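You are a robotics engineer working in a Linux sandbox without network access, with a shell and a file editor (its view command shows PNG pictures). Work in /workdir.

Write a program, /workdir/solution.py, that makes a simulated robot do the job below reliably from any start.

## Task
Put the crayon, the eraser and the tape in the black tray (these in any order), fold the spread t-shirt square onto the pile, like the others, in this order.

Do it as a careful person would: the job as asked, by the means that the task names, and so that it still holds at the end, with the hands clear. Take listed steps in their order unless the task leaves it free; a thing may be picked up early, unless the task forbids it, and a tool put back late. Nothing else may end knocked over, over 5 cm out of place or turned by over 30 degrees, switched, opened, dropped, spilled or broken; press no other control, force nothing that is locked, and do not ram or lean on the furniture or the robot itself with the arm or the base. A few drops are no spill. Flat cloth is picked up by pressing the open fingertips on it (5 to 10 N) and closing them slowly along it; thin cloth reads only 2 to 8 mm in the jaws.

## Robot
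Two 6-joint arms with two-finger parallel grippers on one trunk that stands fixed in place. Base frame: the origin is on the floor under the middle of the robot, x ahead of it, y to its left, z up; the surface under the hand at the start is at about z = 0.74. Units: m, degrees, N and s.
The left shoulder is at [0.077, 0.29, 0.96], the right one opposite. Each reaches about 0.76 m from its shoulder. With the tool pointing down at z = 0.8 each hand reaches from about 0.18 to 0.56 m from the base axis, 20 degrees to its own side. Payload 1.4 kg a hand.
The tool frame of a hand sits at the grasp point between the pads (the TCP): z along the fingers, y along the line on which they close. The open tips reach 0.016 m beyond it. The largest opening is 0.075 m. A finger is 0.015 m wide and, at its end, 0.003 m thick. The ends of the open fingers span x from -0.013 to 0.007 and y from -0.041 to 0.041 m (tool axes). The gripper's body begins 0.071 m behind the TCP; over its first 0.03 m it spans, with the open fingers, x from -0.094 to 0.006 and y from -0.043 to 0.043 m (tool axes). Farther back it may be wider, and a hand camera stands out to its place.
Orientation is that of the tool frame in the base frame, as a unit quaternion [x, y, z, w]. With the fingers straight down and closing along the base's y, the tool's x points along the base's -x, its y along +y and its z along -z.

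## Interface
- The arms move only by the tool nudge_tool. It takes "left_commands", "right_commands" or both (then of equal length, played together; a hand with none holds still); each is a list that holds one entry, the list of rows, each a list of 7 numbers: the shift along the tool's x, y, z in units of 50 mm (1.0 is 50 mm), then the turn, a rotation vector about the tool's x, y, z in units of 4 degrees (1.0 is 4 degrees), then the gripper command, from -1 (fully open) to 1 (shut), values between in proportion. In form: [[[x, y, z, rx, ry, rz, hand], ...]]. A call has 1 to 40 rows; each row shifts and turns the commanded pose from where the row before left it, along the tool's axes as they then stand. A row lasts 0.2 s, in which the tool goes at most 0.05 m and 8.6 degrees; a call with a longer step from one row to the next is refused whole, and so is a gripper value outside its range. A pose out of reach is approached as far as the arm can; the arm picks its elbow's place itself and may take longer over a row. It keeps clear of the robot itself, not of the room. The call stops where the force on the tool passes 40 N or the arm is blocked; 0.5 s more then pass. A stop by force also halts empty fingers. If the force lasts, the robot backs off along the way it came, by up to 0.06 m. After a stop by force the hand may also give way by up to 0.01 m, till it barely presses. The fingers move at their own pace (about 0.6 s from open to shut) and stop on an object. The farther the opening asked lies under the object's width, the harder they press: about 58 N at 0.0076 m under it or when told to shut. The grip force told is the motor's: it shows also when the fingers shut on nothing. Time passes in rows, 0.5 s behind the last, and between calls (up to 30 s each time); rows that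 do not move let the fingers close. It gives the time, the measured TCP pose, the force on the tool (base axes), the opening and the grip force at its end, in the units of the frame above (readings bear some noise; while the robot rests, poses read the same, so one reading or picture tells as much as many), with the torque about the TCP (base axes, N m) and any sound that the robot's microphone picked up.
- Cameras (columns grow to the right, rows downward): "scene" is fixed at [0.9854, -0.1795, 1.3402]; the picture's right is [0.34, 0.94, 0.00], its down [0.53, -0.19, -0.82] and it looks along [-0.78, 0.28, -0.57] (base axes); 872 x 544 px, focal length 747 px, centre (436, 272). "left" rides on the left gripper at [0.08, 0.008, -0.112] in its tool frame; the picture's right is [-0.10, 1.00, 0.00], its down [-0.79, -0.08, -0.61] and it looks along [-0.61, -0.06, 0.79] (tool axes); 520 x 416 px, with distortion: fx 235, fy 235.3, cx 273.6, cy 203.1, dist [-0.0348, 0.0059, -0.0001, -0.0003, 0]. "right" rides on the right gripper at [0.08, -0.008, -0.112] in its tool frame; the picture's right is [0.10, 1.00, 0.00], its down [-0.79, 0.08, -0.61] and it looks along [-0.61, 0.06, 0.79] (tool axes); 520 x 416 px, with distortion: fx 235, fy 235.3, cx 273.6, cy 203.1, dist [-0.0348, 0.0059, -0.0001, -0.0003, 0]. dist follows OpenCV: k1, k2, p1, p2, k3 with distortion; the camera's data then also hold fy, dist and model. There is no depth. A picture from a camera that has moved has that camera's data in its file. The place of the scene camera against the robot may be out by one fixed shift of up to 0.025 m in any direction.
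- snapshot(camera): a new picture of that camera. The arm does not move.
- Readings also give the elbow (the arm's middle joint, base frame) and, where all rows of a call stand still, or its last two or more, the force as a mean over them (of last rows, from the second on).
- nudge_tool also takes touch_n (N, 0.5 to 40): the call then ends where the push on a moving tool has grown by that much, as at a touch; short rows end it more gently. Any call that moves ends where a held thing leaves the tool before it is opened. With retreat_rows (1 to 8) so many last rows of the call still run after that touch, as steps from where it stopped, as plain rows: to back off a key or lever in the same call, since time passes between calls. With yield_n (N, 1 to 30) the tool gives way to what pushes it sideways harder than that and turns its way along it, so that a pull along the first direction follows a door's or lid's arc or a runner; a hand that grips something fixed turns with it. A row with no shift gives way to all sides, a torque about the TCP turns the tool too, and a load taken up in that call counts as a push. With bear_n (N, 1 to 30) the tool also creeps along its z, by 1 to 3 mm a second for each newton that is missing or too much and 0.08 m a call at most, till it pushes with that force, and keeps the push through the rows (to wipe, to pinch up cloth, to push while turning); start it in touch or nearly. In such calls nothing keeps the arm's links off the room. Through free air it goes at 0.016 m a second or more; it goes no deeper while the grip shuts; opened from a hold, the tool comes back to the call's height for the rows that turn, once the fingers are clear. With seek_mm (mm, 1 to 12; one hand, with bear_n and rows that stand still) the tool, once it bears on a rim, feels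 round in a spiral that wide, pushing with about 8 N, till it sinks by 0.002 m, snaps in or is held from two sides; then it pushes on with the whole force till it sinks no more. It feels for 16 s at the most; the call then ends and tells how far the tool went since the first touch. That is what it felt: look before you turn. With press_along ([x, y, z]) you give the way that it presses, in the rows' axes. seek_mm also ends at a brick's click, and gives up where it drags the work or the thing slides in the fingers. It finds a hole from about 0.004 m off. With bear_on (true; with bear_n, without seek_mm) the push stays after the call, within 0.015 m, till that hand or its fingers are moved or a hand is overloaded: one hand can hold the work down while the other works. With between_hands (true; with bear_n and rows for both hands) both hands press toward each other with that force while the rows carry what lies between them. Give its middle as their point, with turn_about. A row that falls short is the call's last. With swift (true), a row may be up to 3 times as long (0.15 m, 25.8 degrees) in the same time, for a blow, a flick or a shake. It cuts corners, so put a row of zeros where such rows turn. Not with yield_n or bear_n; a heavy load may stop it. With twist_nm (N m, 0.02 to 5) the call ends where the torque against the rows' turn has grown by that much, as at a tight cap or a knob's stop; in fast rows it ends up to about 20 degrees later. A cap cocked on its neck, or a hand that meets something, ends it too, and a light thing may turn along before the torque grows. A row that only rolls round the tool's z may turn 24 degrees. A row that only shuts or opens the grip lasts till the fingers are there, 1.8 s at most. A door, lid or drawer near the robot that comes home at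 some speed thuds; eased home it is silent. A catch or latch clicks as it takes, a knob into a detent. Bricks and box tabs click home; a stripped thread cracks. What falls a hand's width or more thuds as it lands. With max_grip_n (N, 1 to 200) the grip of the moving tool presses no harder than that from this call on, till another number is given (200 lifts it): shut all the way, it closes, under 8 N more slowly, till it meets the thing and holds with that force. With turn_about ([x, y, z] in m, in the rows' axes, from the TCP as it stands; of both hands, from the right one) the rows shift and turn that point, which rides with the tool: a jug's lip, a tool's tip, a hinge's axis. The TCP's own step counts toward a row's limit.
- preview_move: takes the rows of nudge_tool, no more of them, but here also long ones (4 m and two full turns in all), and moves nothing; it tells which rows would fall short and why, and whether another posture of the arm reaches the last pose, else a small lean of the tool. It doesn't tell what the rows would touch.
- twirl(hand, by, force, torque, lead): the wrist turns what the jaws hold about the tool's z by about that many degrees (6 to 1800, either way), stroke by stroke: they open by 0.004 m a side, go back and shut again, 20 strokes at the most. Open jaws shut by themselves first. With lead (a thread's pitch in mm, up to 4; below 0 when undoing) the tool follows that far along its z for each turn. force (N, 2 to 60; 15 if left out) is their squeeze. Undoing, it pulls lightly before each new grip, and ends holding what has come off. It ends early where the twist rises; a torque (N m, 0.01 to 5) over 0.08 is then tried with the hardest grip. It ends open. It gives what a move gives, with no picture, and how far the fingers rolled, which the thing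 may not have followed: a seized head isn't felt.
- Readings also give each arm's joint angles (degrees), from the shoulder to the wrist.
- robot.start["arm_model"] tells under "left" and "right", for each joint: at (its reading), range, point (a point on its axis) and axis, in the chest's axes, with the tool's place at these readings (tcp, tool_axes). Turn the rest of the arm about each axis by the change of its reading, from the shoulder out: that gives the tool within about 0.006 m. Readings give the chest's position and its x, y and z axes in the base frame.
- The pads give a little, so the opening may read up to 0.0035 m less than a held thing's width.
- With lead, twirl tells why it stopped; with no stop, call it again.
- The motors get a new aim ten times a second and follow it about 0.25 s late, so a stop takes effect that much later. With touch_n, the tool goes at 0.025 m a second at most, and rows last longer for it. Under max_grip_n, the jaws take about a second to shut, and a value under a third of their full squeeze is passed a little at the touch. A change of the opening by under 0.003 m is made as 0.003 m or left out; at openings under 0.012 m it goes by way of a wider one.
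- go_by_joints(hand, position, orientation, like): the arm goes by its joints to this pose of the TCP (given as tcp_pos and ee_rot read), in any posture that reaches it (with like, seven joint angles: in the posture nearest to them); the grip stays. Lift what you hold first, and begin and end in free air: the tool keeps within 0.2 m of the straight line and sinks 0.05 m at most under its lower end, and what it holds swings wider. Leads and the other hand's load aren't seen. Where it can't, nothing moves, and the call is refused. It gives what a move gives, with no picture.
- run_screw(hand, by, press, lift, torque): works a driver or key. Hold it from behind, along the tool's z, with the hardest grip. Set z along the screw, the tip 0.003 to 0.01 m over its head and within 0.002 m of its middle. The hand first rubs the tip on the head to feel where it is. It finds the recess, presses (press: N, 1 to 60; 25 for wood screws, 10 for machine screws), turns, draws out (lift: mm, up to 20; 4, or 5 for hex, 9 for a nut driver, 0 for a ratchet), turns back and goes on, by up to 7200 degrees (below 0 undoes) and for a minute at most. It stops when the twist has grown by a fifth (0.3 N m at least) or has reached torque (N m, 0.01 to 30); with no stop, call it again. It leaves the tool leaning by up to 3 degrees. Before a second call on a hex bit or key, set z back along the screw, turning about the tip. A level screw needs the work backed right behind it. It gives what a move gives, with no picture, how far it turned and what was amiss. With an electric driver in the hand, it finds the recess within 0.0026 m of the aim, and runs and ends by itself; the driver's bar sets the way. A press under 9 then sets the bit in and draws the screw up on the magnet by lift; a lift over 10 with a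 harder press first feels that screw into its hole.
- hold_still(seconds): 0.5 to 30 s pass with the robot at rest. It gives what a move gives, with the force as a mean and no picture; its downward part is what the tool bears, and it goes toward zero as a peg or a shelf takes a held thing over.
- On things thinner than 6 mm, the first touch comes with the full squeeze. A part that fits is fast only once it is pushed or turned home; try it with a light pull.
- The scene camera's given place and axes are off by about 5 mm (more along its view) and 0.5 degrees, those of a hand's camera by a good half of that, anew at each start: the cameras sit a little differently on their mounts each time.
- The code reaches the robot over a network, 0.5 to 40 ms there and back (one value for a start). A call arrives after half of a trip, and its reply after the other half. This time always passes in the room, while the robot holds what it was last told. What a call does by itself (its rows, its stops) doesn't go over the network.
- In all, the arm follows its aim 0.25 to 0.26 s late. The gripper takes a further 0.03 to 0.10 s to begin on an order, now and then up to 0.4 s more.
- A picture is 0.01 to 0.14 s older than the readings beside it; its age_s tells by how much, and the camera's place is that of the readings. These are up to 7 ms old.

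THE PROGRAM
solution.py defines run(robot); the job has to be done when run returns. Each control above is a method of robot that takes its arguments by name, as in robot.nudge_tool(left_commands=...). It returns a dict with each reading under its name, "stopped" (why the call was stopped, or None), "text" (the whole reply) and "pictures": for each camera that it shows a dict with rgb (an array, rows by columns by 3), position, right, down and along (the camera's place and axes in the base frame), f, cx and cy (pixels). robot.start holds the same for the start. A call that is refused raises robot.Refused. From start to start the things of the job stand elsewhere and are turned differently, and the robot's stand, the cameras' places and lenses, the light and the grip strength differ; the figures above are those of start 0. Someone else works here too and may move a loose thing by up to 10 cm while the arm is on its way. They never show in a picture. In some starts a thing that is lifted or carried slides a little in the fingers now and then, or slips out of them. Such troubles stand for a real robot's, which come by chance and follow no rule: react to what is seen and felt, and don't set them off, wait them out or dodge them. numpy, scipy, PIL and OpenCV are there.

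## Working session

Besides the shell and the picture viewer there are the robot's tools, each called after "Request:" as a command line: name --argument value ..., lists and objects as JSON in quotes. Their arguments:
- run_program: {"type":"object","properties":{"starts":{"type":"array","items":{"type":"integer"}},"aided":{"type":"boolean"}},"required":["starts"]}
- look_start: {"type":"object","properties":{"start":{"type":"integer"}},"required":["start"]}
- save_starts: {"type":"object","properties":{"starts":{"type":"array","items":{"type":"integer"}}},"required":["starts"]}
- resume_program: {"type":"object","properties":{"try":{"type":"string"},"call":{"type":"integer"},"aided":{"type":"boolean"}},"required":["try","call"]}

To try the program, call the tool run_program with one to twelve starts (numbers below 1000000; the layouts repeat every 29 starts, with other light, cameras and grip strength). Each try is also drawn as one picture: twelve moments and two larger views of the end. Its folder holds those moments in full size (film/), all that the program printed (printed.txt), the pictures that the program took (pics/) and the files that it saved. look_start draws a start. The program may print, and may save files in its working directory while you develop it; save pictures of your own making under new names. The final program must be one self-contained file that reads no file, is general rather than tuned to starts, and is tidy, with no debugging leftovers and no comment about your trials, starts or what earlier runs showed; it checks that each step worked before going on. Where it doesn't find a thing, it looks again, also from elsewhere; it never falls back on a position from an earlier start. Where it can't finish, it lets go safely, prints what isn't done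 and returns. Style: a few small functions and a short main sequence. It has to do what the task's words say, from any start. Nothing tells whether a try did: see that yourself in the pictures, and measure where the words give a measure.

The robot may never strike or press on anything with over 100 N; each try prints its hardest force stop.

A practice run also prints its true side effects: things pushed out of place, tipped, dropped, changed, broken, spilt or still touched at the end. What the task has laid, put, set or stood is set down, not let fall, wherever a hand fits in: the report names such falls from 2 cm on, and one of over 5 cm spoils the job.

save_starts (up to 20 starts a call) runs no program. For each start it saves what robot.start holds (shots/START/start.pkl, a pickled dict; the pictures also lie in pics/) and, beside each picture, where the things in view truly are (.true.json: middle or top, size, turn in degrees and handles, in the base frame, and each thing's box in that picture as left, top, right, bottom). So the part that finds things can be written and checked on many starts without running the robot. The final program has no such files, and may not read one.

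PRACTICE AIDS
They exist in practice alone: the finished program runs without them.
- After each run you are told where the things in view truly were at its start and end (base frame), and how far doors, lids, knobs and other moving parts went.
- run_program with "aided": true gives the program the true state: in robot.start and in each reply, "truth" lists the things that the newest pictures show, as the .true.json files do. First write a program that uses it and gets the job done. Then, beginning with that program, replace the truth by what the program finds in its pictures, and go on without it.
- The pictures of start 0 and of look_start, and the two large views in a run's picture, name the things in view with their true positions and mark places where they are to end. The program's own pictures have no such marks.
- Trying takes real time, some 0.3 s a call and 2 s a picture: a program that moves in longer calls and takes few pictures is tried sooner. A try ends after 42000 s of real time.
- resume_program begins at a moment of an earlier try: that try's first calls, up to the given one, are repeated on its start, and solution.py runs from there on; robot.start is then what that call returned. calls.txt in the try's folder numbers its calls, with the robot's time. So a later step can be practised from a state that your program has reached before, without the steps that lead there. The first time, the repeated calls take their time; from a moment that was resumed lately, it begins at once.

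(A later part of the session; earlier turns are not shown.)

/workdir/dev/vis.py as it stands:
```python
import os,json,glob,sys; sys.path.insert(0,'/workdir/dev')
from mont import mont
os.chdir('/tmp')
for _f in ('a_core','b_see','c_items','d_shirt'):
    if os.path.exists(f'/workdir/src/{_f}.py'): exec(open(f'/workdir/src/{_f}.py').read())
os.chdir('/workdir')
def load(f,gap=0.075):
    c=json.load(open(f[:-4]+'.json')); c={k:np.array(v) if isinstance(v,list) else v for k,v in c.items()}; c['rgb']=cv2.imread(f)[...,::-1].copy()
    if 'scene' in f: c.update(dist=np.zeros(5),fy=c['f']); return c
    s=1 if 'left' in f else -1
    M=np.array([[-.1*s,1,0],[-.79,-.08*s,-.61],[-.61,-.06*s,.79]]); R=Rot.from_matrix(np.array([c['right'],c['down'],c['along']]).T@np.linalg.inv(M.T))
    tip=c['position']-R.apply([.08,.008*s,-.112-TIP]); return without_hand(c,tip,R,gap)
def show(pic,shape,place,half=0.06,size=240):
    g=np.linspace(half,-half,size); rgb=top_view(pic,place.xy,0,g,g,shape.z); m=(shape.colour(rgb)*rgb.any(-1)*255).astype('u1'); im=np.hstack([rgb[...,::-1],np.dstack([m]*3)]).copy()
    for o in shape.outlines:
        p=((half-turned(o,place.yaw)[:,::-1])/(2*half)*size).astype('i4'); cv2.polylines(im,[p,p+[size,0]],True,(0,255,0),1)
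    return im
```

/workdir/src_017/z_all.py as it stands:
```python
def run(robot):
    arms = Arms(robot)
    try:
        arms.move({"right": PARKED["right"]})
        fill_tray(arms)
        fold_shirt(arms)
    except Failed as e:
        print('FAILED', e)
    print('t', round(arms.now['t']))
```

```bash
cd /workdir; cat src/a_core.py; cat src/z_all.py src/y_dev.py dev/mk.sh
```

```text
"""Puts the crayon, the eraser and the tape in the black tray, then folds the t-shirt onto its pile."""
import re
from collections import namedtuple

import cv2
import numpy as np
from scipy.spatial.transform import Rotation as Rot, Slerp

TABLE = 0.74
TIP = 0.012                                   # from the TCP to the middle of the fingertips
OPEN = 0.075
SHOULDER = {"left": np.array([0.06, 0.30]), "right": np.array([0.06, -0.30])}
BEAM = 0.145                                  # near the table, the hands have to stay ahead of the robot's beam
BOTH = tuple(SHOULDER)
UP = np.array([0.0, 0.0, 1.0])


class Failed(Exception):
    """A step could not be done."""


# ---------------------------------------------------------------- geometry

def heading(deg):
    return np.array([np.cos(np.radians(deg)), np.sin(np.radians(deg))])


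def angle_of(v):
    return np.degrees(np.arctan2(v[1], v[0]))


def wrapped(deg, period=360):
    return (deg + period / 2) % period - period / 2


def turned(xy, deg):
    return np.asarray(xy) @ np.array([heading(deg), heading(deg + 90)])


def at(xy, z):
    return np.array([xy[0], xy[1], z])


def tool(yaw=0.0, pitch=0.0, roll=0.0, spin=0.0):
    """Fingers down. Pitch swings the tips along the yaw's heading, roll to its left; spin is about the fingers."""
    down = Rot.from_quat([0, 1, 0, 0]) * Rot.from_euler("z", spin, degrees=True)
    return Rot.from_euler("ZYX", [yaw, -pitch, roll], degrees=True) * down


def reachable(hand, tip, turns):
    """For each tool orientation: can the arm put its fingertips at tip, with its joints clear of their ends?"""
    axes = turns.as_matrix().reshape(-1, 3, 3)
    x, z = axes[:, :, 0], axes[:, :, 2]
    wrist = tip - (0.1665 + TIP) * z - 0.044 * x
    out = wrist[:, :2] - SHOULDER[hand]
    radius = np.linalg.norm(out, axis=1)
    out = np.c_[out / radius[:, None], np.zeros(len(out))]
    pitch = np.arctan2((z * out).sum(1), z[:, 2]) % (2 * np.pi)
    r, h = radius - 0.02 - 0.074 * np.sin(pitch), wrist[:, 2] - 0.96 - 0.074 * np.cos(pitch)
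    bend = np.arccos(np.clip((r * r + h * h - 0.264 ** 2 - 0.2523 ** 2) / (2 * 0.264 * 0.2523), -1, 1))
    upper = np.arctan2(r, h) - np.arctan2(0.2523 * np.sin(bend), 0.264 + 0.2523 * np.cos(bend))
    wrist_pitch = np.degrees(pitch - upper - bend) - 13.8
    level = np.cos(pitch)[:, None] * out - np.sin(pitch)[:, None] * UP
    wrist_roll = np.degrees(np.arctan2((np.cross(level, x) * z).sum(1), (level * x).sum(1)))
    wrist_yaw = np.degrees(np.arcsin(np.clip((np.cross(UP, out) * z).sum(1), -1, 1)))
    return ((bend > np.radians(22)) & (bend < np.radians(155)) & (np.abs(wrist_pitch) < 84)
            & (np.abs(wrist_yaw) < 80) & (np.abs(wrist_roll) < 114))


def leaned(hand, tip, turn, axis=None, most=90):
    """The orientation, leaned just as far as the arm needs (about the axis, or any level one), or None."""
    if reachable(hand, tip, turn)[0]:
        return turn
    steps = np.arange(-most, most + 1, 1 if axis is not None or most < 30 else 2)
    leans = np.outer(steps, axis) if axis is not None else np.array([[a, b, 0] for a in steps for b in steps])
    turns = Rot.from_rotvec(leans[np.argsort(np.linalg.norm(leans, axis=1))], degrees=True) * turn
    good = np.flatnonzero(reachable(hand, tip, turns))
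    return turns[int(good[0])] if len(good) else None


def facing(hand, point, distance, yaw=0.0):
    """The most upright pose, jaws open and camera ahead of the beam, whose fingers point at the point from afar."""
    point = np.maximum(point, [BEAM + 0.1, -1, 0])
    for pitch in range(0, 70, 3):
        tip = point - distance * tool(yaw, pitch).apply(UP)
        if reachable(hand, tip, tool(yaw, pitch))[0]:
            return tip, tool(yaw, pitch), OPEN
    return point + distance * UP, tool(yaw), OPEN


def straight_rows(starts, goals, step):
    """As few equal rows as keep every hand's steps short enough, each leaned into the arm's reach."""
    count = 1
    for most in (20,) * 4 + (0,) * 20:
        paths, worst = {}, 0
        for hand, (tip1, turn1, gap1) in goals.items():
            tip0, turn0, gap0 = starts[hand]
            between = Slerp([0, 1], Rot.concatenate([turn0, turn1]))
            rows = [starts[hand]]
            for t in np.arange(1, count + 1) / count:
                tip = tip0 + t * (tip1 - tip0)
                turn = leaned(hand, tip, between(t), most=most) or between(t)
                worst = max(worst, np.linalg.norm(tip - rows[-1][0]) / step,
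                            np.degrees((turn * rows[-1][1].inv()).magnitude()) / 8.3)
                rows.append((tip, turn, gap0 + t * (gap1 - gap0)))
            paths[hand] = rows[1:]
        if worst <= 1:
            return paths
        count = int(np.ceil(count * (worst if count == 1 else min(worst, 1.25))))


# ---------------------------------------------------------------- moving

class Arms:
    """Both arms, steered by the poses of their fingertips in the base frame."""

    def __init__(self, robot):
        self.robot, self.now = robot, robot.start
        self.aim = {hand: self.pose(hand) for hand in BOTH}
        self.gap = {hand: min(OPEN, self.opening(hand)) for hand in BOTH}

    def pose(self, hand):
        turn = Rot.from_quat(self.now[hand + "_ee_rot"])
        return np.array(self.now[hand + "_tcp_pos"]) + TIP * turn.apply(UP), turn

    def tip(self, hand):
        return self.pose(hand)[0]

    def opening(self, hand):
        return self.now[hand + "_opening"]

    def look(self, hand):
        """A smoothed picture from the hand's camera, black where the hand hides the view."""
        self.now = self.robot.hold_still(seconds=0.5)
        picture = self.robot.snapshot(camera=hand)["pictures"][hand]
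        return without_hand(picture, *self.pose(hand), self.opening(hand))

    def play(self, paths, **options):
        """Runs up to 40 rows of (tip, turn, gap) for each hand. Tells how many of them ran, or None after a stop."""
        commands = {}
        for hand, path in paths.items():
            rows = []
            for tip, turn, gap in path[:40]:
                old_tip, old = self.aim[hand]
                shift = old.inv().apply(tip - old_tip - TIP * (turn.apply(UP) - old.apply(UP)))
                twist = (old.inv() * turn).as_rotvec(degrees=True)
                rows.append([*(shift / 0.05).tolist(), *(twist / 4).tolist(), round(1 - 2 * gap / OPEN, 4)])
                self.aim[hand], self.gap[hand] = (tip, turn), gap
            commands[hand + "_commands"] = [rows]
        self.now = self.robot.nudge_tool(**commands, **options)
        trace(self, paths, options)  # DEV
        short = re.search(r"out of reach[^\n]*?row (\d+)", self.now["text"])
        for hand in paths:
            if short or self.now["stopped"]:
                self.aim[hand] = self.pose(hand)
            elif np.linalg.norm(self.tip(hand) - self.aim[hand][0]) > 0.005:
                self.aim[hand] = (self.tip(hand), self.aim[hand][1])
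        return None if self.now["stopped"] else int(short.group(1)) if short else len(rows)

    def move(self, *keys, step=0.045, **options):
        """Goes straight from key to key, each a {hand: (tip, turn) or (tip, turn, gap)}. False after a stop."""
        for _ in range(4):
            last = {hand: (*self.aim[hand], self.gap[hand]) for hand in keys[0]}
            paths = {hand: [] for hand in last}
            for key in keys:
                goals = {hand: (np.array(tip), leaned(hand, np.array(tip), turn) or turn, (*gap, last[hand][2])[0])
                         for hand, (tip, turn, *gap) in key.items()}
                for hand, rows in straight_rows(last, goals, step).items():
                    paths[hand] += rows
                    last[hand] = rows[-1]
            done = self.play(paths, **options)
            if done is None:
                return False
            keys = [dict(zip(paths, rows)) for rows in zip(*paths.values())][done:]
            if not keys:
                break
        return True

    def shift(self, hands, by, **options):
        return self.move({hand: (self.aim[hand][0] + by, self.aim[hand][1]) for hand in hands}, **options)

    def lower(self, hand, z):
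        """Goes down to that height or onto what is there, and tells how far above it the tips are."""
        goal = (at(self.aim[hand][0], z), self.aim[hand][1])
        for _ in range(5):
            before = self.tip(hand)[2]
            if self.move({hand: goal}, step=0.01, touch_n=8) or not z + 0.005 < self.tip(hand)[2] < before - 0.004:
                break
        return self.tip(hand)[2] - z

    def jaws(self, hands, gap, **options):
        self.play({hand: [(*self.aim[hand], gap)] for hand in hands}, **options)


# ---------------------------------------------------------------- the job

PARKED = {"left": (np.array([0.33, 0.25, 0.97]), tool(), OPEN), "right": (np.array([0.33, -0.45, 0.97]), tool(-20), OPEN)}


def clear_hands(arms):
    """Lowers what the hands still hold, lets go of it and draws them up and back."""
    holding = [hand for hand in BOTH if arms.gap[hand] < arms.opening(hand) - 0.001]
    if holding:
        arms.move({hand: (at(arms.tip(hand), TABLE + 0.012), arms.aim[hand][1]) for hand in holding},
                  step=0.02, touch_n=12)
        let_go(arms, holding)
    arms.move({hand: (at(arms.tip(hand), PARKED[hand][0][2]), arms.aim[hand][1]) for hand in BOTH}, PARKED)


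def run(robot):
    arms = Arms(robot)
    steps = [(fill_tray, "putting the crayon, the eraser and the tape in the tray"),
             (fold_shirt, "folding the t-shirt neatly onto the pile")]
    try:
        arms.move({"right": PARKED["right"]})
        while steps:
            steps[0][0](arms)
            steps.pop(0)
    except (Failed, robot.Refused) as trouble:
        print(f"Not done: {'; '.join(words for _, words in steps)} ({trouble})")
    clear_hands(arms)
    truth(arms, 'end')  # DEV
import time, builtins
np.set_printoptions(precision=4, suppress=True, linewidth=220, legacy='1.25')
_LOG = open('log.txt', 'w'); T0 = time.time()
def note(*a): builtins.print(*a, file=_LOG, flush=True)
def trace(arms, paths, options):
    n = arms.now
    text = ' | '.join(l for l in n['text'].split('\n') if not l.startswith(('t:', 'left_', 'right_', 'chest', 'left joints allow', 'right joints allow')))
    for h in paths:
        p, R = arms.pose(h); c, C = arms.aim[h]
        note(f" t={n['t']:.1f} {h[0]} n={len(paths[h])} tip={p} err={np.round((p-c)*1000,1)} F={n[h+'_ft_force']} op={n[h+'_opening']} gf={n[h+'_grip_force']} w={time.time()-T0:.0f}", ','.join(options))
    if text: note('   NOTE', text[:400])
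def truth(arms, tag='', cam='scene'):
    r = arms.robot.snapshot(camera=cam)
    for t in r.get('truth', []):
        if t['name'] == 'orange t-shirt': note('   TRUTH', tag, 'shirt', {k: t[k] for k in ('corners', 'neck', 'top_z', 'own_corners') if k in t})
        elif 't-shirt' in t['name'] and t['centre'][2] > 0.76 and tag not in ('drape', 'pulled'): note('   TRUTH', tag, 'pile', t['centre'], t['yaw'])
#!/bin/bash
cd /workdir; cat src/a_core.py src/b_see.py src/c_items.py src/d_shirt.py src/y_dev.py src/z_$1.py > solution.py; python3 -m py_compile solution.py && echo built
```

```bash
cd /workdir; cat src/b_see.py; cat src/c_items.py
```

```text
# ---------------------------------------------------------------- seeing

CELL = 0.002
Shape = namedtuple("Shape", "outlines z height band colour")
Place = namedtuple("Place", "xy yaw score")


def project(picture, points):
    """Pixel columns and rows of points in the base frame; -1 where they lie out of view."""
    rays = points - picture["position"]
    depth = np.maximum(rays @ picture["along"], 1e-3)
    x, y = rays @ picture["right"] / depth, rays @ picture["down"] / depth
    r2 = np.minimum(x * x + y * y, 4)
    scale = 1 + picture["dist"][0] * r2 + picture["dist"][1] * r2 * r2
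    u, v = picture["f"] * x * scale + picture["cx"], picture["fy"] * y * scale + picture["cy"]
    return np.where(r2 < 4, u, -1).astype("f4"), np.where(r2 < 4, v, -1).astype("f4")


def without_hand(picture, tip, turn, gap):
    rgb = np.maximum(cv2.GaussianBlur(picture["rgb"], (0, 0), 0.8), 1)
    sections = ((0.007, (-0.015, 0.01), (-0.003, 0.007)), (-0.074, (-0.06, 0.012), (-0.004, 0.036)))
    finger = np.array([(x, gap / 2 + y, z) for z, xs, ys in sections for x in xs for y in ys])
    body = np.array([(0.014, y, z) for y in (-0.06, 0.06) for z in (-0.07, -0.085)])
    for part in (finger, finger * [1, -1, 1], body):
        pixels = np.column_stack(project(picture, tip + turn.apply(part))).astype(int)
        cv2.fillConvexPoly(rgb, cv2.convexHull(pixels), 0)
    rgb[pixels[:, 1].min() + 30:] = 0
    return dict(picture, rgb=rgb)


def top_view(picture, middle, yaw, along, across, z):
    """The picture's colours on a level grid: its rows go along the yaw's heading, its columns to the left of it."""
    xy = middle + turned(np.stack(np.meshgrid(along, across, indexing="ij"), -1), yaw)
    points = np.dstack([xy, np.full(xy.shape[:2], z)])
    return cv2.remap(picture["rgb"], *project(picture, points), cv2.INTER_NEAREST)


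def tinted(red_over_green, green_over_blue):
    """A test for the colours whose two log ratios lie within these bounds."""
    def test(rgb):
        r, g, b = np.moveaxis(np.log(rgb + 3.0), -1, 0)
        return ((red_over_green[0] < r - g) & (r - g < red_over_green[1])
                & (green_over_blue[0] < g - b) & (g - b < green_over_blue[1]))
    return test


def dark(rgb):
    light = rgb.sum(-1, dtype=float) + 1
    plain = np.percentile(light[light > 1], 70) if (light > 1).any() else 1
    return np.clip((np.log(plain / light) - 0.3) / 0.4, 0, 1)


def yellow_and_cream(rgb):
    narrow_and_bright = cv2.morphologyEx(rgb[..., 0], cv2.MORPH_TOPHAT, np.ones((17, 17))) > 20
    cream = tinted((-0.1, 0.17), (0.06, 3))(rgb) & narrow_and_bright
    return np.maximum(0.65 * cream, tinted((-0.1, 0.36), (0.85, 3))(rgb))


def box(length, width, middle=(0, 0)):
    return np.array([[1, 1], [1, -1], [-1, -1], [-1, 1]]) * [length / 2, width / 2] + middle


def mirrored(half):
    return np.vstack([half, np.multiply(half, [1, -1])[::-1]])


def fit(picture, shape, near, radius, yaws, window=None, seen=0.7):
    """The place within radius of near where the shape's colour best fills its outline and ends there.

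    Only the outline within window of the shape's origin counts, and that share of it has to be in view.
    """
    smear = shape.height * (near - picture["position"][:2]) / (picture["position"][2] - shape.z)
    size = np.linalg.norm(np.vstack(shape.outlines), axis=1).max() + np.linalg.norm(smear) / 2 + shape.band
    half = int((window or size) / CELL) + 1
    offsets = np.arange(-int(radius / CELL), int(radius / CELL) + 1) * CELL
    axis = np.arange(-half - len(offsets) // 2, half + len(offsets) // 2 + 1) * CELL
    rgb = top_view(picture, near, 0, axis, axis, shape.z)
    visible = rgb.any(-1).astype("f4")
    colour = shape.colour(rgb).astype("f4") * visible
    brush = cv2.getStructuringElement(cv2.MORPH_ELLIPSE, (2 * round(shape.band / CELL) + 1,) * 2)
    best = Place(near, 0, 0)
    for yaw in yaws:
        inside = np.zeros((2 * half + 1,) * 2, "u1")
        for outline in shape.outlines:
            for offset in np.linspace(-smear / 2, smear / 2, 5):
                corners = 16 * ((turned(outline, yaw) + offset)[:, ::-1] / CELL + half)
                cv2.fillPoly(inside, [corners.round().astype("i4")], 1, shift=4)
        score = -0.02 * np.hypot(offsets[:, None], offsets) / radius
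        for sign, band in ((1, inside - cv2.erode(inside, brush)), (-1, cv2.dilate(inside, brush) - inside)):
            cover, filled = (cv2.matchTemplate(image, band.astype("f4"), cv2.TM_CCORR) for image in (visible, colour))
            score += np.where(cover > seen * band.sum(), sign * filled / np.maximum(cover, 1), -1)
        row, column = np.unravel_index(score.argmax(), score.shape)
        if score[row, column] > best.score:
            best = Place(near + offsets[[row, column]], float(yaw), score[row, column])
    return best


# ---------------------------------------------------------------- the small things

Item = namedtuple("Item", "shape yaws length width slot")
Grasp = namedtuple("Grasp", "yaw pitch back")
RING = np.array([0.0235 * heading(deg) for deg in range(0, 360, 15)])
ITEMS = {
    "tape": Item(Shape([RING], TABLE + 0.01, 0.019, 0.008, tinted((0.6, 3), (-0.4, 0.36))),
                 [0], 0.047, 0.047, (-0.04, 0.008)),
    "eraser": Item(Shape([box(0.044, 0.023)], TABLE + 0.009, 0.014, 0.01, tinted((0.22, 0.66), (-0.3, 0.17))),
                   range(0, 180, 5), 0.045, 0.024, (0.03, 0.018)),
    "crayon": Item(Shape([box(0.075, 0.016)], TABLE + 0.009, 0.014, 0.008, yellow_and_cream),
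                   range(0, 180, 5), 0.075, 0.016, (0.024, -0.022)),
}
TRAY = Shape([box(0.16, 0.11)], TABLE + 0.016, 0.022, 0.016, dark)
TRAY_INSIDE = np.array([0.075, 0.05])
CARRY = TABLE + 0.054                         # the fingertips' height with a thing just clear of the tray's rim
LOOKOUTS = np.array([(0.4, 0.15), (0.56, 0.18), (0.26, 0.12), (0.45, 0), (0.45, 0.33), (0.72, 0.12), (0.3, -0.08)])


def search(arms, hand, name, shape, yaws, lookouts, least, distance=0.22, **options):
    """Looks at one spot after another till the hand's camera shows the thing clearly."""
    for xy in lookouts:
        arms.move({hand: facing(hand, at(xy, TABLE), distance)})
        picture = arms.look(hand)
        place = fit(picture, shape, xy, 0.2, yaws, **options)
        place = fit(picture, shape, place.xy, 0.02, yaws, **options)
        note("search", name, xy, place)  # DEV
        if place.score > least:
            return place
    raise Failed(f"the {name} was not found")


def slot_in(tray, item):
    yaw = wrapped(tray.yaw, 180)
    return tray.xy + turned(item.slot, yaw), yaw


def lies_in(tray, item, place):
    outline = turned(np.vstack(item.shape.outlines), place.yaw) + place.xy
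    return bool((np.abs(turned(outline - tray.xy, -tray.yaw)) < TRAY_INSIDE + 0.005).all())


def clutter(picture, xy, yaw, gap):
    """The share of the ground under the open fingers that is not bare table."""
    across = np.outer([-1, 1], gap / 2 + np.arange(0, 0.012, CELL)).ravel()
    rgb = top_view(picture, xy, yaw, np.arange(-0.012, 0.013, CELL), across, TABLE + 0.004)
    return 1 - tinted((-1, 0.15), (-1, 0.25))(rgb).mean()


def plan_grasp(picture, item, place, tray):
    """The most upright grasp that also reaches the thing's slot in the tray, or None."""
    slot, slot_yaw = slot_in(tray, item)
    outward = angle_of(place.xy - SHOULDER["left"])
    plans = []
    for yaw in place.yaw + np.arange(0, 360, 15 if len(item.yaws) == 1 else 180):
        cost = abs(wrapped(yaw - outward)) / 6 + 100 * clutter(picture, place.xy, yaw, item.width + 0.02)
        for back in {0, max(0, (item.length - item.width) / 2 - 0.004)}:
            for pitch in sorted(range(-30, 44, 2), key=abs):
                outline = tool(yaw, pitch).apply([(0.08, 0, -0.156), (0, 0.08, -0.1), (0, -0.08, -0.1)])
                if place.xy[0] + outline[:, 0].min() > BEAM + 0.02 and all(
                        reachable("left", at(xy - (back - 0.004) * heading(deg), z), tool(deg, pitch))[0]
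                        for xy, deg in ((place.xy, yaw), (slot, slot_yaw)) for z in (TABLE + 0.008, CARRY)):
                    plans.append((cost + abs(pitch) + 3 * max(0, pitch - 30) + 600 * back, Grasp(yaw, pitch, back)))
                    break
    return min(plans)[1] if plans else None


def rake(arms, xy, tray):
    """Puts the shut fingertips on a thing that cannot be gripped where it lies, and slides it to easier reach."""
    way = heading(angle_of(LOOKOUTS[0] - xy))
    camera_aside = 45 * np.sign(tray.xy[1] - xy[1]) * (xy[0] > tray.xy[0])
    while (turn := leaned("left", at(xy, TABLE + 0.012), tool(camera_aside), most=38)) is None:
        xy = xy + 0.005 * way
    arms.move({"left": (at(xy, TABLE + 0.04), turn, 0)})
    arms.lower("left", TABLE + 0.016)
    arms.shift(["left"], at(0.07 * way, 0), step=0.008, bear_n=3, press_along=turn.inv().apply(-UP).tolist())
    arms.move({"left": (arms.tip("left") + 0.05 * UP, turn)})


def pick_up(arms, item, place, tray):
    """Closes in on the thing by the hand's camera and lifts it. Gives the grasp, or None if the hand is empty."""
    gap, grasp = min(OPEN, item.width + 0.024), None
    pose = facing("left", at(place.xy, TABLE + 0.008), 0.11)
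    for _ in range(4):
        arms.move({"left": pose})
        picture = arms.look("left")
        last, place = place, fit(picture, item.shape, place.xy, 0.06, item.yaws)
        if place.score < 0.3:
            return None
        aimed, grasp = grasp, plan_grasp(picture, item, place, tray)
        note("close", place, grasp)  # DEV
        if grasp is None:
            return rake(arms, place.xy, tray)
        tip, turn = place.xy - grasp.back * heading(grasp.yaw), tool(grasp.yaw, grasp.pitch)
        if aimed and np.linalg.norm(place.xy - last.xy) < 0.012 and abs(wrapped(grasp.yaw - aimed.yaw)) < 20:
            break
        pose = at(tip, TABLE + 0.012) - 0.032 * turn.apply(UP), turn, OPEN
    arms.move({"left": (at(tip, TABLE + 0.036), turn, gap)})
    if np.linalg.norm(arms.tip("left")[:2] - tip) > 0.012:
        return rake(arms, place.xy, tray)
    if arms.lower("left", TABLE + 0.009) < 0.008:
        arms.jaws(["left"], 0, max_grip_n=15)
    if abs(arms.opening("left") - item.width) > 0.007:
        arms.jaws(["left"], gap)
    arms.move({"left": (at(tip, CARRY), turn)}, step=0.025)
    return grasp if abs(arms.opening("left") - item.width) <= 0.007 else None


def set_down(arms, item, tray, grasp):
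    """Carries the thing low to the tray, takes a last look at the rim, lowers it till it stands and lets go."""
    def carry(xy, yaw):
        arms.move({"left": (at(xy, CARRY), tool(yaw, grasp.pitch))}, step=0.03)
        return arms.opening("left") > item.width - 0.007

    for _ in range(3):
        yaw = wrapped(tray.yaw, 180)
        if not carry(tray.xy - 0.045 * heading(yaw), yaw):
            break
        picture, last = arms.look("left"), tray
        fits = (fit(picture, TRAY, tray.xy, 0.12, tray.yaw + np.arange(-turn, turn + 1, 2), seen=0.4) for turn in (4, 30))
        tray = next((place for place in fits if place.score > 0.55), last)
        note("tray", tray)  # DEV
        if np.linalg.norm(tray.xy - last.xy) < 0.02:
            slot, yaw = slot_in(tray, item)
            if not carry(slot - grasp.back * heading(yaw), yaw) or arms.lower("left", TABLE + 0.009) < 0.014:
                break
    if arms.opening("left") > item.width - 0.007:
        arms.lower("left", TABLE + 0.009)
    arms.jaws(["left"], item.width + 0.008)
    arms.shift(["left"], 0.06 * UP, step=0.02)


def find_tray(arms, lookouts):
    """The tray's place, taken from right above it, and the picture that shows it."""
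    for _ in range(3):
        tray = search(arms, "left", "tray", TRAY, range(0, 180, 4), lookouts, 0.58)
        arms.move({"left": facing("left", at(tray.xy, TABLE), 0.2, wrapped(tray.yaw, 180) / 2)})
        picture = arms.look("left")
        tray = fit(picture, TRAY, tray.xy, 0.06, range(0, 180, 2))
        note("over tray", tray)  # DEV
        if tray.score > 0.58:
            return tray, picture
    raise Failed("the tray was not found")


def fill_tray(arms):
    """Fetches things till one look at the tray shows all three inside."""
    lookouts = LOOKOUTS
    for _ in range(10):
        tray, picture = find_tray(arms, lookouts)
        lookouts = [tray.xy, *LOOKOUTS]
        places = {name: fit(picture, item.shape, tray.xy, 0.08, item.yaws, seen=0.5) for name, item in ITEMS.items()}
        missing = [name for name, place in places.items()
                   if place.score < 0.3 or not lies_in(tray, ITEMS[name], place)]
        note("in tray", places, missing)  # DEV
        if not missing:
            return tray
        item = ITEMS[missing[0]]
        place = search(arms, "left", missing[0], item.shape, item.yaws, LOOKOUTS, 0.4, seen=0.85)
        grasp = pick_up(arms, item, place, tray)
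        if grasp:
            set_down(arms, item, tray, grasp)
    raise Failed(" and ".join(missing) + " could not be put in the tray")
```

```bash
cd /workdir; ls runs | tail -14; cat dev/lg.sh; cat dev/end.py; ls dev
```

```text
017_start7
017_start9
018_start30
018_start31
018_start32
018_start36
018_start37
018_start41
018_start44
018_start45
018_start47
018_start51
018_start56
018_start57
#!/bin/bash
# lg.sh run start from_t to_t
awk -v a=$3 -v b=$4 '{ if (match($0,/^ t=[0-9.]+/)) t=substr($0,4,RLENGTH-3)+0; if (t>=a && t<=b) print }' /workdir/runs/$1_start$2/log.txt | sed "s/Place(xy=array//g; s/score=//g; s/yaw=//g; s/max_grip_n,bear_n,press_along/B/; s/ w=[0-9]*//; s/'own_corners.*'neck'/neck/; s/'name': //; s/  */ /g" | sed -E 's/([0-9]\.[0-9]{4})[0-9]+/\1/g' | cut -c1-${5:-200}
# end.py RUN : top views of the last right-hand picture of each start, with the true pile box
exec(open('/workdir/dev/vis.py').read())
import re,ast
ims=[];lab=[]
for d in sorted(glob.glob(f'runs/{sys.argv[1]}_start*'),key=lambda d:int(d.split('start')[1])):
    L=open(d+'/log.txt').read(); m=re.findall(r"TRUTH laid shirt (.*)",L); p=re.findall(r"TRUTH (?:laid|pushed) pile (\[.*\]) (.*)",L)
    if not m or not p: continue
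    t=ast.literal_eval(m[-1]); c=np.array(ast.literal_eval(p[-1][0]))[:2]; yaw=float(p[-1][1])+90
    rel=lambda q:(turned(np.array(q)[...,:2]-c,-yaw)*1000).round().astype(int)
    C=rel(t['corners']); C=C[np.argsort(C[:,0])]; C=np.vstack([C[:2][np.argsort(-C[:2,1])],C[2:][np.argsort(-C[2:,1])]])
    print(d.split('start')[1],'nearL,nearR,farL,farR',C.tolist(),'neck',rel(t['neck']).tolist(),'own',rel(t['own_corners']).tolist(),'top',t['top_z'])
    f=sorted(glob.glob(d+'/pics/*right.png'))[-1]; pic=load(f); q=fit(pic,PILE._replace(z=.797),pic['position'][:2]+[.12,0],.1,[0],None,.3)
    g=np.linspace(.17,-.17,340); im=top_view(pic,q.xy,0,g,g,.797)[...,::-1].copy()
    cv2.polylines(im,[((.17-box(.244,.215)[:,::-1])*1000).astype('i4')],True,(0,255,0),1); ims.append(im); lab.append(d.split('start')[1])
mont(ims,min(6,len(ims)),320,'dev/m1.png',lab)
b0.png
b1.png
b2.png
beam.py
cls.py
col.py
core.py
dbg.py
e1.py
e2.py
e3.py
e4.py
e5.py
e6.py
e7.py
end.py
f2.py
fin.py
ids.py
lg.sh
lib0.py
m1.png
m2.png
mk.sh
mock.py
mont.py
o.png
ortho.py
p.png
plan1.py
plan2.py
reach.py
seq.py
strip.py
t10.py
t11.py
t12.py
t2.py
t20.py
t21.py
t22.py
t23.py
t24.py
t25.py
t3.py
t4.py
t5.py
t6.py
t7.py
t8.py
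t9.py
table.py
top.py
traycases.pkl
vis.py
```

```bash
cd /workdir; dev/lg.sh 018 51 70 200 260 | tail -40; echo ------; dev/lg.sh 018 47 30 200 220 | tail -70
```

```text
 t=113.0 l n=3 tip=[ 0.2106 -0.1814 0.7803] err=[ 2.6 -4.2 -7.7] F=[3.6, -5.6, -2.0] op=0.0032 gf=49.9 
 TRUTH pulled shirt {'corners': [[0.198, -0.441, 0.742], [0.589, -0.518, 0.742], [0.555, 0.024, 0.742], [0.18, -0.114, 0.734]], 'neck': [0.675, -0.24, 0.742], 'top_z': 0.783, 'own_corners': [[0.18, -0.114, 0.734], [0.198, -0.441, 0.742], [0.589, -0.518, 0.742]
 t=115.5 r n=9 tip=[ 0.5955 -0.1829 0.8366] err=[ 0.7 -1.5 3.3] F=[-8.1, -2.1, -0.5] op=0.075 gf=0.1 
search shoulder [ 0.6306 -0.1814] ([ 0.6206, -0.1494]), 0.0, 0.9209)
 t=118.9 r n=8 tip=[ 0.6237 -0.1537 0.7485] err=[ 2.4 -4.4 5.5] F=[-5.8, -1.9, 2.0] op=0.0331 gf=0.0 
 NOTE right hand out of reach, approached as far as the arm can: row 8 (row 8: the arm would meet the other arm; short by 0.004 m and 0.0 degrees)
 t=119.7 r n=5 tip=[ 0.6241 -0.1541 0.7472] err=[ 0.4 -0.3 -1.3] F=[-3.8, -1.1, 2.1] op=0.0331 gf=0.0 B
 NOTE right hand out of reach, approached as far as the arm can: row 1 (row 1: the arm would meet the robot's body; short by 0.0 m and 0.0 degrees)
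 t=120.4 r n=1 tip=[ 0.6248 -0.1534 0.7477] err=[0.7 0.6 0.5] F=[-4.8, 0.2, 1.4] op=0.043 gf=0.0 
 t=121.8 r n=4 tip=[ 0.6224 -0.1486 0.748 ] err=[1. 0.8 5. ] F=[1.8, -0.5, 1.7] op=0.043 gf=0.1 
 t=122.5 r n=5 tip=[ 0.6223 -0.1487 0.7478] err=[-0.1 -0.1 -0.2] F=[0.1, 0.4, 0.8] op=0.043 gf=0.1 B
 NOTE right hand out of reach, approached as far as the arm can: row 1 (row 1: the arm would meet the robot's body; short by 0.0 m and 0.0 degrees)
 t=123.5 r n=1 tip=[ 0.6229 -0.149 0.7471] err=[ 0.6 -0.3 -0.7] F=[-6.6, -0.9, 1.3] op=0.0531 gf=0.1 
 t=124.8 r n=4 tip=[ 0.622 -0.1493 0.746 ] err=[0.6 0.1 3. ] F=[-2.4, -1.1, 5.1] op=0.0531 gf=0.0 
 t=125.5 r n=5 tip=[ 0.6219 -0.1494 0.7459] err=[0.5 0. 2.9] F=[-2.6, -1.3, 5.5] op=0.0531 gf=0.0 B
 NOTE right hand out of reach, approached as far as the arm can: row 1 (row 1: the arm would meet the robot's body; short by 0.0 m and 0.0 degrees)
 t=126.5 r n=1 tip=[ 0.6235 -0.149 0.746 ] err=[1.6 0.4 0.1] F=[-5.4, -2.2, 6.8] op=0.063 gf=0.1 
 t=128.2 l n=2 tip=[ 0.2085 -0.1832 0.7591] err=[-1.8 -2. 7.1] F=[1.2, -0.7, 4.8] op=0.0032 gf=50.2 touch_n
 t=129.1 l n=1 tip=[ 0.2087 -0.1902 0.7627] err=[ 0.1 -7. 3.6] F=[1.1, -1.0, 5.5] op=0.0279 gf=0.1 
 t=130.1 l n=3 tip=[ 0.2107 -0.1774 0.7852] err=[ -5.7 -2.2 -43.8] F=[-1.1, 0.3, -0.7] op=0.0281 gf=0.1 
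 NOTE left hand out of reach, approached as far as the arm can: row 2 (row 2: the arm would meet the other arm; short by 0.014 m and 0.0 degrees)
 t=130.8 l n=2 tip=[ 0.211 -0.1775 0.7853] err=[ -5.4 -2.3 -43.7] F=[0.7, -1.6, -2.2] op=0.0281 gf=0.0 
 NOTE left hand out of reach, approached as far as the arm can: row 1 (row 1: the arm would meet the other arm; short by 0.021 m and 0.0 degrees)
 t=131.5 l n=2 tip=[ 0.211 -0.1775 0.7854] err=[ -5.4 -2.3 -43.6] F=[-0.1, -1.3, -1.6] op=0.0281 gf=0.2 
 NOTE left hand out of reach, approached as far as the arm can: row 1 (row 1: the arm would meet the other arm; short by 0.022 m and 0.0 degrees)
 t=132.3 l n=2 tip=[ 0.211 -0.1775 0.7854] err=[ -5.4 -2.3 -43.6] F=[0.1, -0.8, -0.9] op=0.0281 gf=0.0 
 NOTE left hand out of reach, approached as far as the arm can: row 1 (row 1: the arm would meet the other arm; short by 0.022 m and 0.0 degrees)
 t=133.1 l n=15 tip=[ 0.2104 -0.1768 0.7935] err=[-119.6 -426.8 -176.5] F=[0.7, -1.4, -1.2] op=0.0281 gf=0.1 
 t=133.1 r n=15 tip=[ 0.6189 -0.1487 0.7807] err=[ 288.9 301.3 -189.3] F=[-2.4, -1.1, -0.9] op=0.0631 gf=0.1 
 NOTE left hand out of reach, approached as far as the arm can: row 1 (row 1: the arm would meet the other arm; short by 0.028 m and 0.0 degrees)
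 t=134.8 l n=15 tip=[ 0.2098 -0.1757 0.8678] err=[-120.2 -425.7 -102.2] F=[-0.7, 1.0, -0.8] op=0.0286 gf=0.1 
 t=134.8 r n=15 tip=[ 0.6236 -0.1509 0.8835] err=[293.6 299.1 -86.5] F=[-4.7, -1.2, -1.2] op=0.0631 gf=0.1 
 NOTE left hand out of reach, approached as far as the arm can: row 3 (row 3: the arm would meet the other arm; short by 0.028 m and 0.0 degrees)
 t=136.3 l n=13 tip=[ 0.2112 -0.1771 0.905 ] err=[-118.8 -427.1 -65. ] F=[1.4, -1.3, -0.5] op=0.0278 gf=0.1 
 t=136.3 r n=13 tip=[ 0.6233 -0.147 0.9234] err=[293.3 303. -46.6] F=[1.6, -0.6, -2.6] op=0.0625 gf=0.1 
 NOTE left hand out of reach, approached as far as the arm can: row 2 (row 2: the arm would meet the other arm; short by 0.028 m and 0.0 degrees)
 t=137.5 l n=12 tip=[ 0.2111 -0.1764 0.9116] err=[-118.9 -426.4 -58.4] F=[3.0, -3.9, 0.1] op=0.0517 gf=0.0 
 t=137.5 r n=12 tip=[ 0.6244 -0.1488 0.9468] err=[294.4 301.2 -23.2] F=[0.5, 0.3, -1.4] op=0.0685 gf=0.1 
 NOTE left hand out of reach, approached as far as the arm can: row 1 (row 1: the arm would meet the other arm; short by 0.026 m and 0.0 degrees)
 TRUTH end shirt {'corners': [[0.201, -0.44, 0.742], [0.593, -0.51, 0.742], [0.549, 0.033, 0.741], [0.183, -0.101, 0.733]], 'neck': [0.673, -0.23, 0.742], 'top_z': 0.759, 'own_corners': [[0.183, -0.101, 0.733], [0.201, -0.44, 0.742], [0.593, -0.51, 0.742], [0.
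------
 t=113.9 l n=3 tip=[0.507 0.181 0.9554] err=[4. 1. 2.9] F=[-6.7, 2.3, -1.9] op=0.0749 gf=0.0 
search crayon [0.56 0.18] ([0.76 , 0.118]), 5.0, 0.5952)
 t=117.1 l n=6 tip=[0.6793 0.1163 0.8238] err=[-2.9 -1.7 -2. ] F=[5.5, -2.0, -1.4] op=0.0749 gf=0.0 
close ([0.758, 0.114]), 5.0, 0.5245) None
 t=120.9 l n=8 tip=[0.7077 0.1201 0.777 ] err=[-0.5 1.1 -3. ] F=[8.2, -1.1, -2.3] op=0.0391 gf=0.1 
 t=121.8 l n=3 tip=[0.7044 0.1196 0.7714] err=[-3.8 0.6 15.4] F=[2.7, -0.3, -0.9] op=0.0241 gf=0.1 touch_n
 NOTE stopped in row 1 (left hand): the force on the tool changed by as much as was asked; the commanded pose now lies on the row's line, as far along as the tool got
 t=122.8 l n=2 tip=[0.7068 0.1184 0.7754] err=[-1.5 -0.6 19.4] F=[9.5, -1.7, -3.0] op=0.012 gf=0.1 touch_n
 NOTE stopped in row 1 (left hand): the force on the tool changed by as much as was asked; the commanded pose now lies on the row's line, as far along as the tool got
 t=125.1 l n=9 tip=[0.6492 0.125 0.7594] err=[ 12.1 -0.4 -16. ] F=[7.3, -0.3, -0.5] op=0.0001 gf=0.0 bear_n,press_along
 t=126.0 l n=2 tip=[0.6381 0.1268 0.7962] err=[-11.1 1.8 -13.2] F=[-2.2, 0.7, -0.3] op=0.0003 gf=0.0 
 t=128.2 l n=8 tip=[0.506 0.2478 0.9607] err=[ 2.4 -0.2 3.4] F=[2.8, -0.2, 0.8] op=0.0746 gf=0.1 
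search tray [0.538 0.248] ([0.54 , 0.248]), 160.0, 0.8735)
 t=130.6 l n=2 tip=[0.5077 0.2529 0.9399] err=[-1.5 -0.6 2.4] F=[7.9, -0.8, 1.3] op=0.0746 gf=0.1 
over tray ([0.54 , 0.248]), 158.0, 0.9017)
in tray {'tape': ([0.516, 0.266]), 0.0, 0.8835), 'eraser': ([0.586, 0.256]), 165.0, 0.8188), 'crayon': ([0.54 , 0.248]), 35.0, 2.0029e-09)} ['crayon']
 t=133.6 l n=4 tip=[0.3992 0.15 0.9605] err=[-0.8 -0. 0.5] F=[4.5, -0.4, 0.3] op=0.0746 gf=0.1 
search crayon [0.4 0.15] ([0.4 , 0.15]), 0, 0)
 t=136.0 l n=3 tip=[0.5014 0.1784 0.9563] err=[-1.6 -1.6 3.8] F=[-7.0, 2.4, -2.3] op=0.0746 gf=0.0 
search crayon [0.56 0.18] ([0.766, 0.112]), 20.0, 0.5495)
 t=139.0 l n=6 tip=[0.6862 0.113 0.8298] err=[-2. 1. 4.1] F=[-9.0, 3.5, 0.4] op=0.0746 gf=0.0 
close ([0.764, 0.104]), 20.0, 0.5516) None
 t=142.7 l n=7 tip=[0.702 0.1112 0.7806] err=[-2.5 -0.3 0.6] F=[2.4, -0.1, -0.6] op=0.0388 gf=0.0 
 t=143.7 l n=3 tip=[0.7038 0.1107 0.7802] err=[-0.7 -0.8 24.2] F=[3.7, -1.0, -2.3] op=0.0238 gf=0.0 touch_n
 NOTE stopped in row 2 (left hand): the force on the tool changed by as much as was asked; the commanded pose now lies on the row's line, as far along as the tool got
 t=146.1 l n=9 tip=[0.643 0.119 0.7601] err=[ 8.7 -0.5 -20.1] F=[6.1, -0.2, 0.9] op=0.0 gf=0.1 bear_n,press_along
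 t=147.0 l n=2 tip=[0.6347 0.1201 0.8022] err=[-8.3 1.1 -7.9] F=[-1.3, 0.6, -1.6] op=0.0 gf=0.1 
 t=148.9 l n=7 tip=[0.5211 0.2447 0.9598] err=[15.5 -3.3 2.5] F=[-7.6, 0.3, -3.9] op=0.0746 gf=0.0 
search tray [0.54 0.248] ([0.536, 0.25 ]), 160.0, 0.8858)
 t=151.4 l n=2 tip=[0.4911 0.2581 0.9371] err=[-14.1 2.7 -0.4] F=[5.8, -1.7, 1.2] op=0.0746 gf=0.1 
over tray ([0.54, 0.25]), 158.0, 0.8933)
in tray {'tape': ([0.516, 0.266]), 0.0, 0.8420), 'eraser': ([0.586, 0.256]), 170.0, 0.7926), 'crayon': ([0.54, 0.25]), 175.0, 3.2187e-09)} ['crayon']
 t=154.5 l n=4 tip=[0.3983 0.1498 0.9602] err=[-1.7 -0.2 0.2] F=[6.5, -2.3, 1.6] op=0.0746 gf=0.0 
search crayon [0.4 0.15] ([0.4 , 0.15]), 0, 0)
 t=156.8 l n=3 tip=[0.5015 0.1814 0.954 ] err=[-1.6 1.4 1.5] F=[-2.8, -0.5, -0.5] op=0.0746 gf=0.0 
search crayon [0.56 0.18] ([0.766, 0.11 ]), 20.0, 0.5592)
 t=159.8 l n=6 tip=[0.6837 0.1109 0.8245] err=[-4.6 0.9 -1.3] F=[-9.6, 3.1, -0.7] op=0.0746 gf=0.1 
close ([0.768, 0.104]), 20.0, 0.5238) None
 t=163.7 l n=7 tip=[0.7024 0.1123 0.7809] err=[-1.1 0.2 0.9] F=[-8.9, 0.9, 0.6] op=0.0357 gf=0.1 
 t=164.9 l n=3 tip=[0.7029 0.1121 0.774 ] err=[-0.6 0. 18. ] F=[6.9, -1.6, -2.0] op=0.0176 gf=0.0 touch_n
 NOTE stopped in row 2 (left hand): the force on the tool changed by as much as was asked; the commanded pose now lies on the row's line, as far along as the tool got
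 t=166.3 l n=2 tip=[0.7115 0.1075 0.7753] err=[ 8. -4.5 19.3] F=[7.7, -1.1, -1.1] op=0.0 gf=0.2 touch_n
 NOTE stopped in row 2 (left hand): the force on the tool changed by as much as was asked; the commanded pose now lies on the row's line, as far along as the tool got
 t=168.7 l n=9 tip=[0.6563 0.1156 0.7607] err=[ 14.3 -0.6 -14.6] F=[6.7, 0.8, 1.0] op=0.0 gf=0.1 bear_n,press_along
 t=169.6 l n=2 tip=[0.6422 0.1167 0.7938] err=[-14. 1.2 -16.9] F=[2.1, 0.5, -2.6] op=0.0 gf=0.1 
 t=171.6 l n=7 tip=[0.5302 0.2448 0.9618] err=[24.7 -5.2 4.5] F=[-4.6, 0.9, -5.4] op=0.0749 gf=0.0 
search tray [0.54 0.25] ([0.536, 0.25 ]), 160.0, 0.8913)
 t=174.1 l n=2 tip=[0.4808 0.2587 0.9399] err=[-24.4 3.3 2.4] F=[4.9, -0.5, 2.2] op=0.0749 gf=0.0 
over tray ([0.538, 0.25 ]), 158.0, 0.8985)
in tray {'tape': ([0.516, 0.268]), 0.0, 0.8570), 'eraser': ([0.586, 0.258]), 170.0, 0.7743), 'crayon': ([0.538, 0.25 ]), 145.0, 2.9162e-09)} ['crayon']
 t=177.0 l n=4 tip=[0.4019 0.1505 0.9601] err=[1.9 0.5 0.1] F=[2.5, -0.6, -0.8] op=0.0749 gf=0.0 
search crayon [0.4 0.15] ([0.4 , 0.15]), 0, 0)
 t=179.4 l n=3 tip=[0.5028 0.1775 0.9514] err=[-0.3 -2.5 -1.1] F=[1.2, 0.6, 0.8] op=0.0749 gf=0.0 
search crayon [0.56 0.18] ([0.778, 0.1 ]), 20.0, 0.5735)
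 t=182.3 l n=6 tip=[0.6935 0.1025 0.816 ] err=[-2.8 2.5 -5.6] F=[-8.1, 2.4, -0.5] op=0.0749 gf=0.0 
close ([0.782, 0.094]), 25.0, 0.4778) None
 t=185.5 l n=7 tip=[0.7034 0.1067 0.7784] err=[ 0.5 1.1 -1.6] F=[-4.2, 0.4, -0.2] op=0.048 gf=0.2 
 t=186.4 l n=3 tip=[0.7046 0.106 0.7782] err=[ 1.8 0.4 22.2] F=[9.6, -2.2, -1.4] op=0.035 gf=0.1 touch_n
 NOTE stopped in row 1 (left hand): the force on the tool changed by as much as was asked; the commanded pose now lies on the row's line, as far along as the tool got
 t=188.8 l n=9 tip=[0.6444 0.115 0.7595] err=[ 9.1 -1.1 -18.7] F=[6.5, 0.2, -0.6] op=0.0 gf=0.0 bear_n,press_along
 t=189.8 l n=2 tip=[0.6359 0.1168 0.7998] err=[-8.5 1.8 -9.7] F=[-2.1, 0.5, -1.2] op=0.0 gf=0.1 
 t=191.7 l n=7 tip=[0.5012 0.2482 0.959 ] err=[-2.4 -1.8 1.7] F=[6.4, -0.8, 1.5] op=0.0749 gf=0.0 
search tray [0.538 0.25 ] ([0.54, 0.25]), 160.0, 0.8777)
 t=194.2 l n=2 tip=[0.5068 0.2559 0.9402] err=[-2.4 0.5 2.7] F=[3.4, 0.3, 0.8] op=0.0749 gf=0.0 
over tray ([0.54 , 0.248]), 158.0, 0.8984)
in tray {'tape': ([0.516, 0.266]), 0.0, 0.8729), 'eraser': ([0.586, 0.256]), 165.0, 0.8156), 'crayon': ([0.54 , 0.248]), 25.0, 1.7154e-09)} ['crayon']
 t=197.1 l n=4 tip=[0.3999 0.1492 0.9621] err=[-0.1 -0.8 2.1] F=[5.3, -1.2, 1.8] op=0.0749 gf=0.1 
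search crayon [0.4 0.15] ([0.4 , 0.15]), 0, 0)
 t=199.4 l n=3 tip=[0.5017 0.1783 0.9579] err=[-1.3 -1.7 5.4] F=[-5.0, 2.2, -0.8] op=0.0749 gf=0.0 
search crayon [0.56 0.18] ([0.778, 0.1 ]), 20.0, 0.5418)
```

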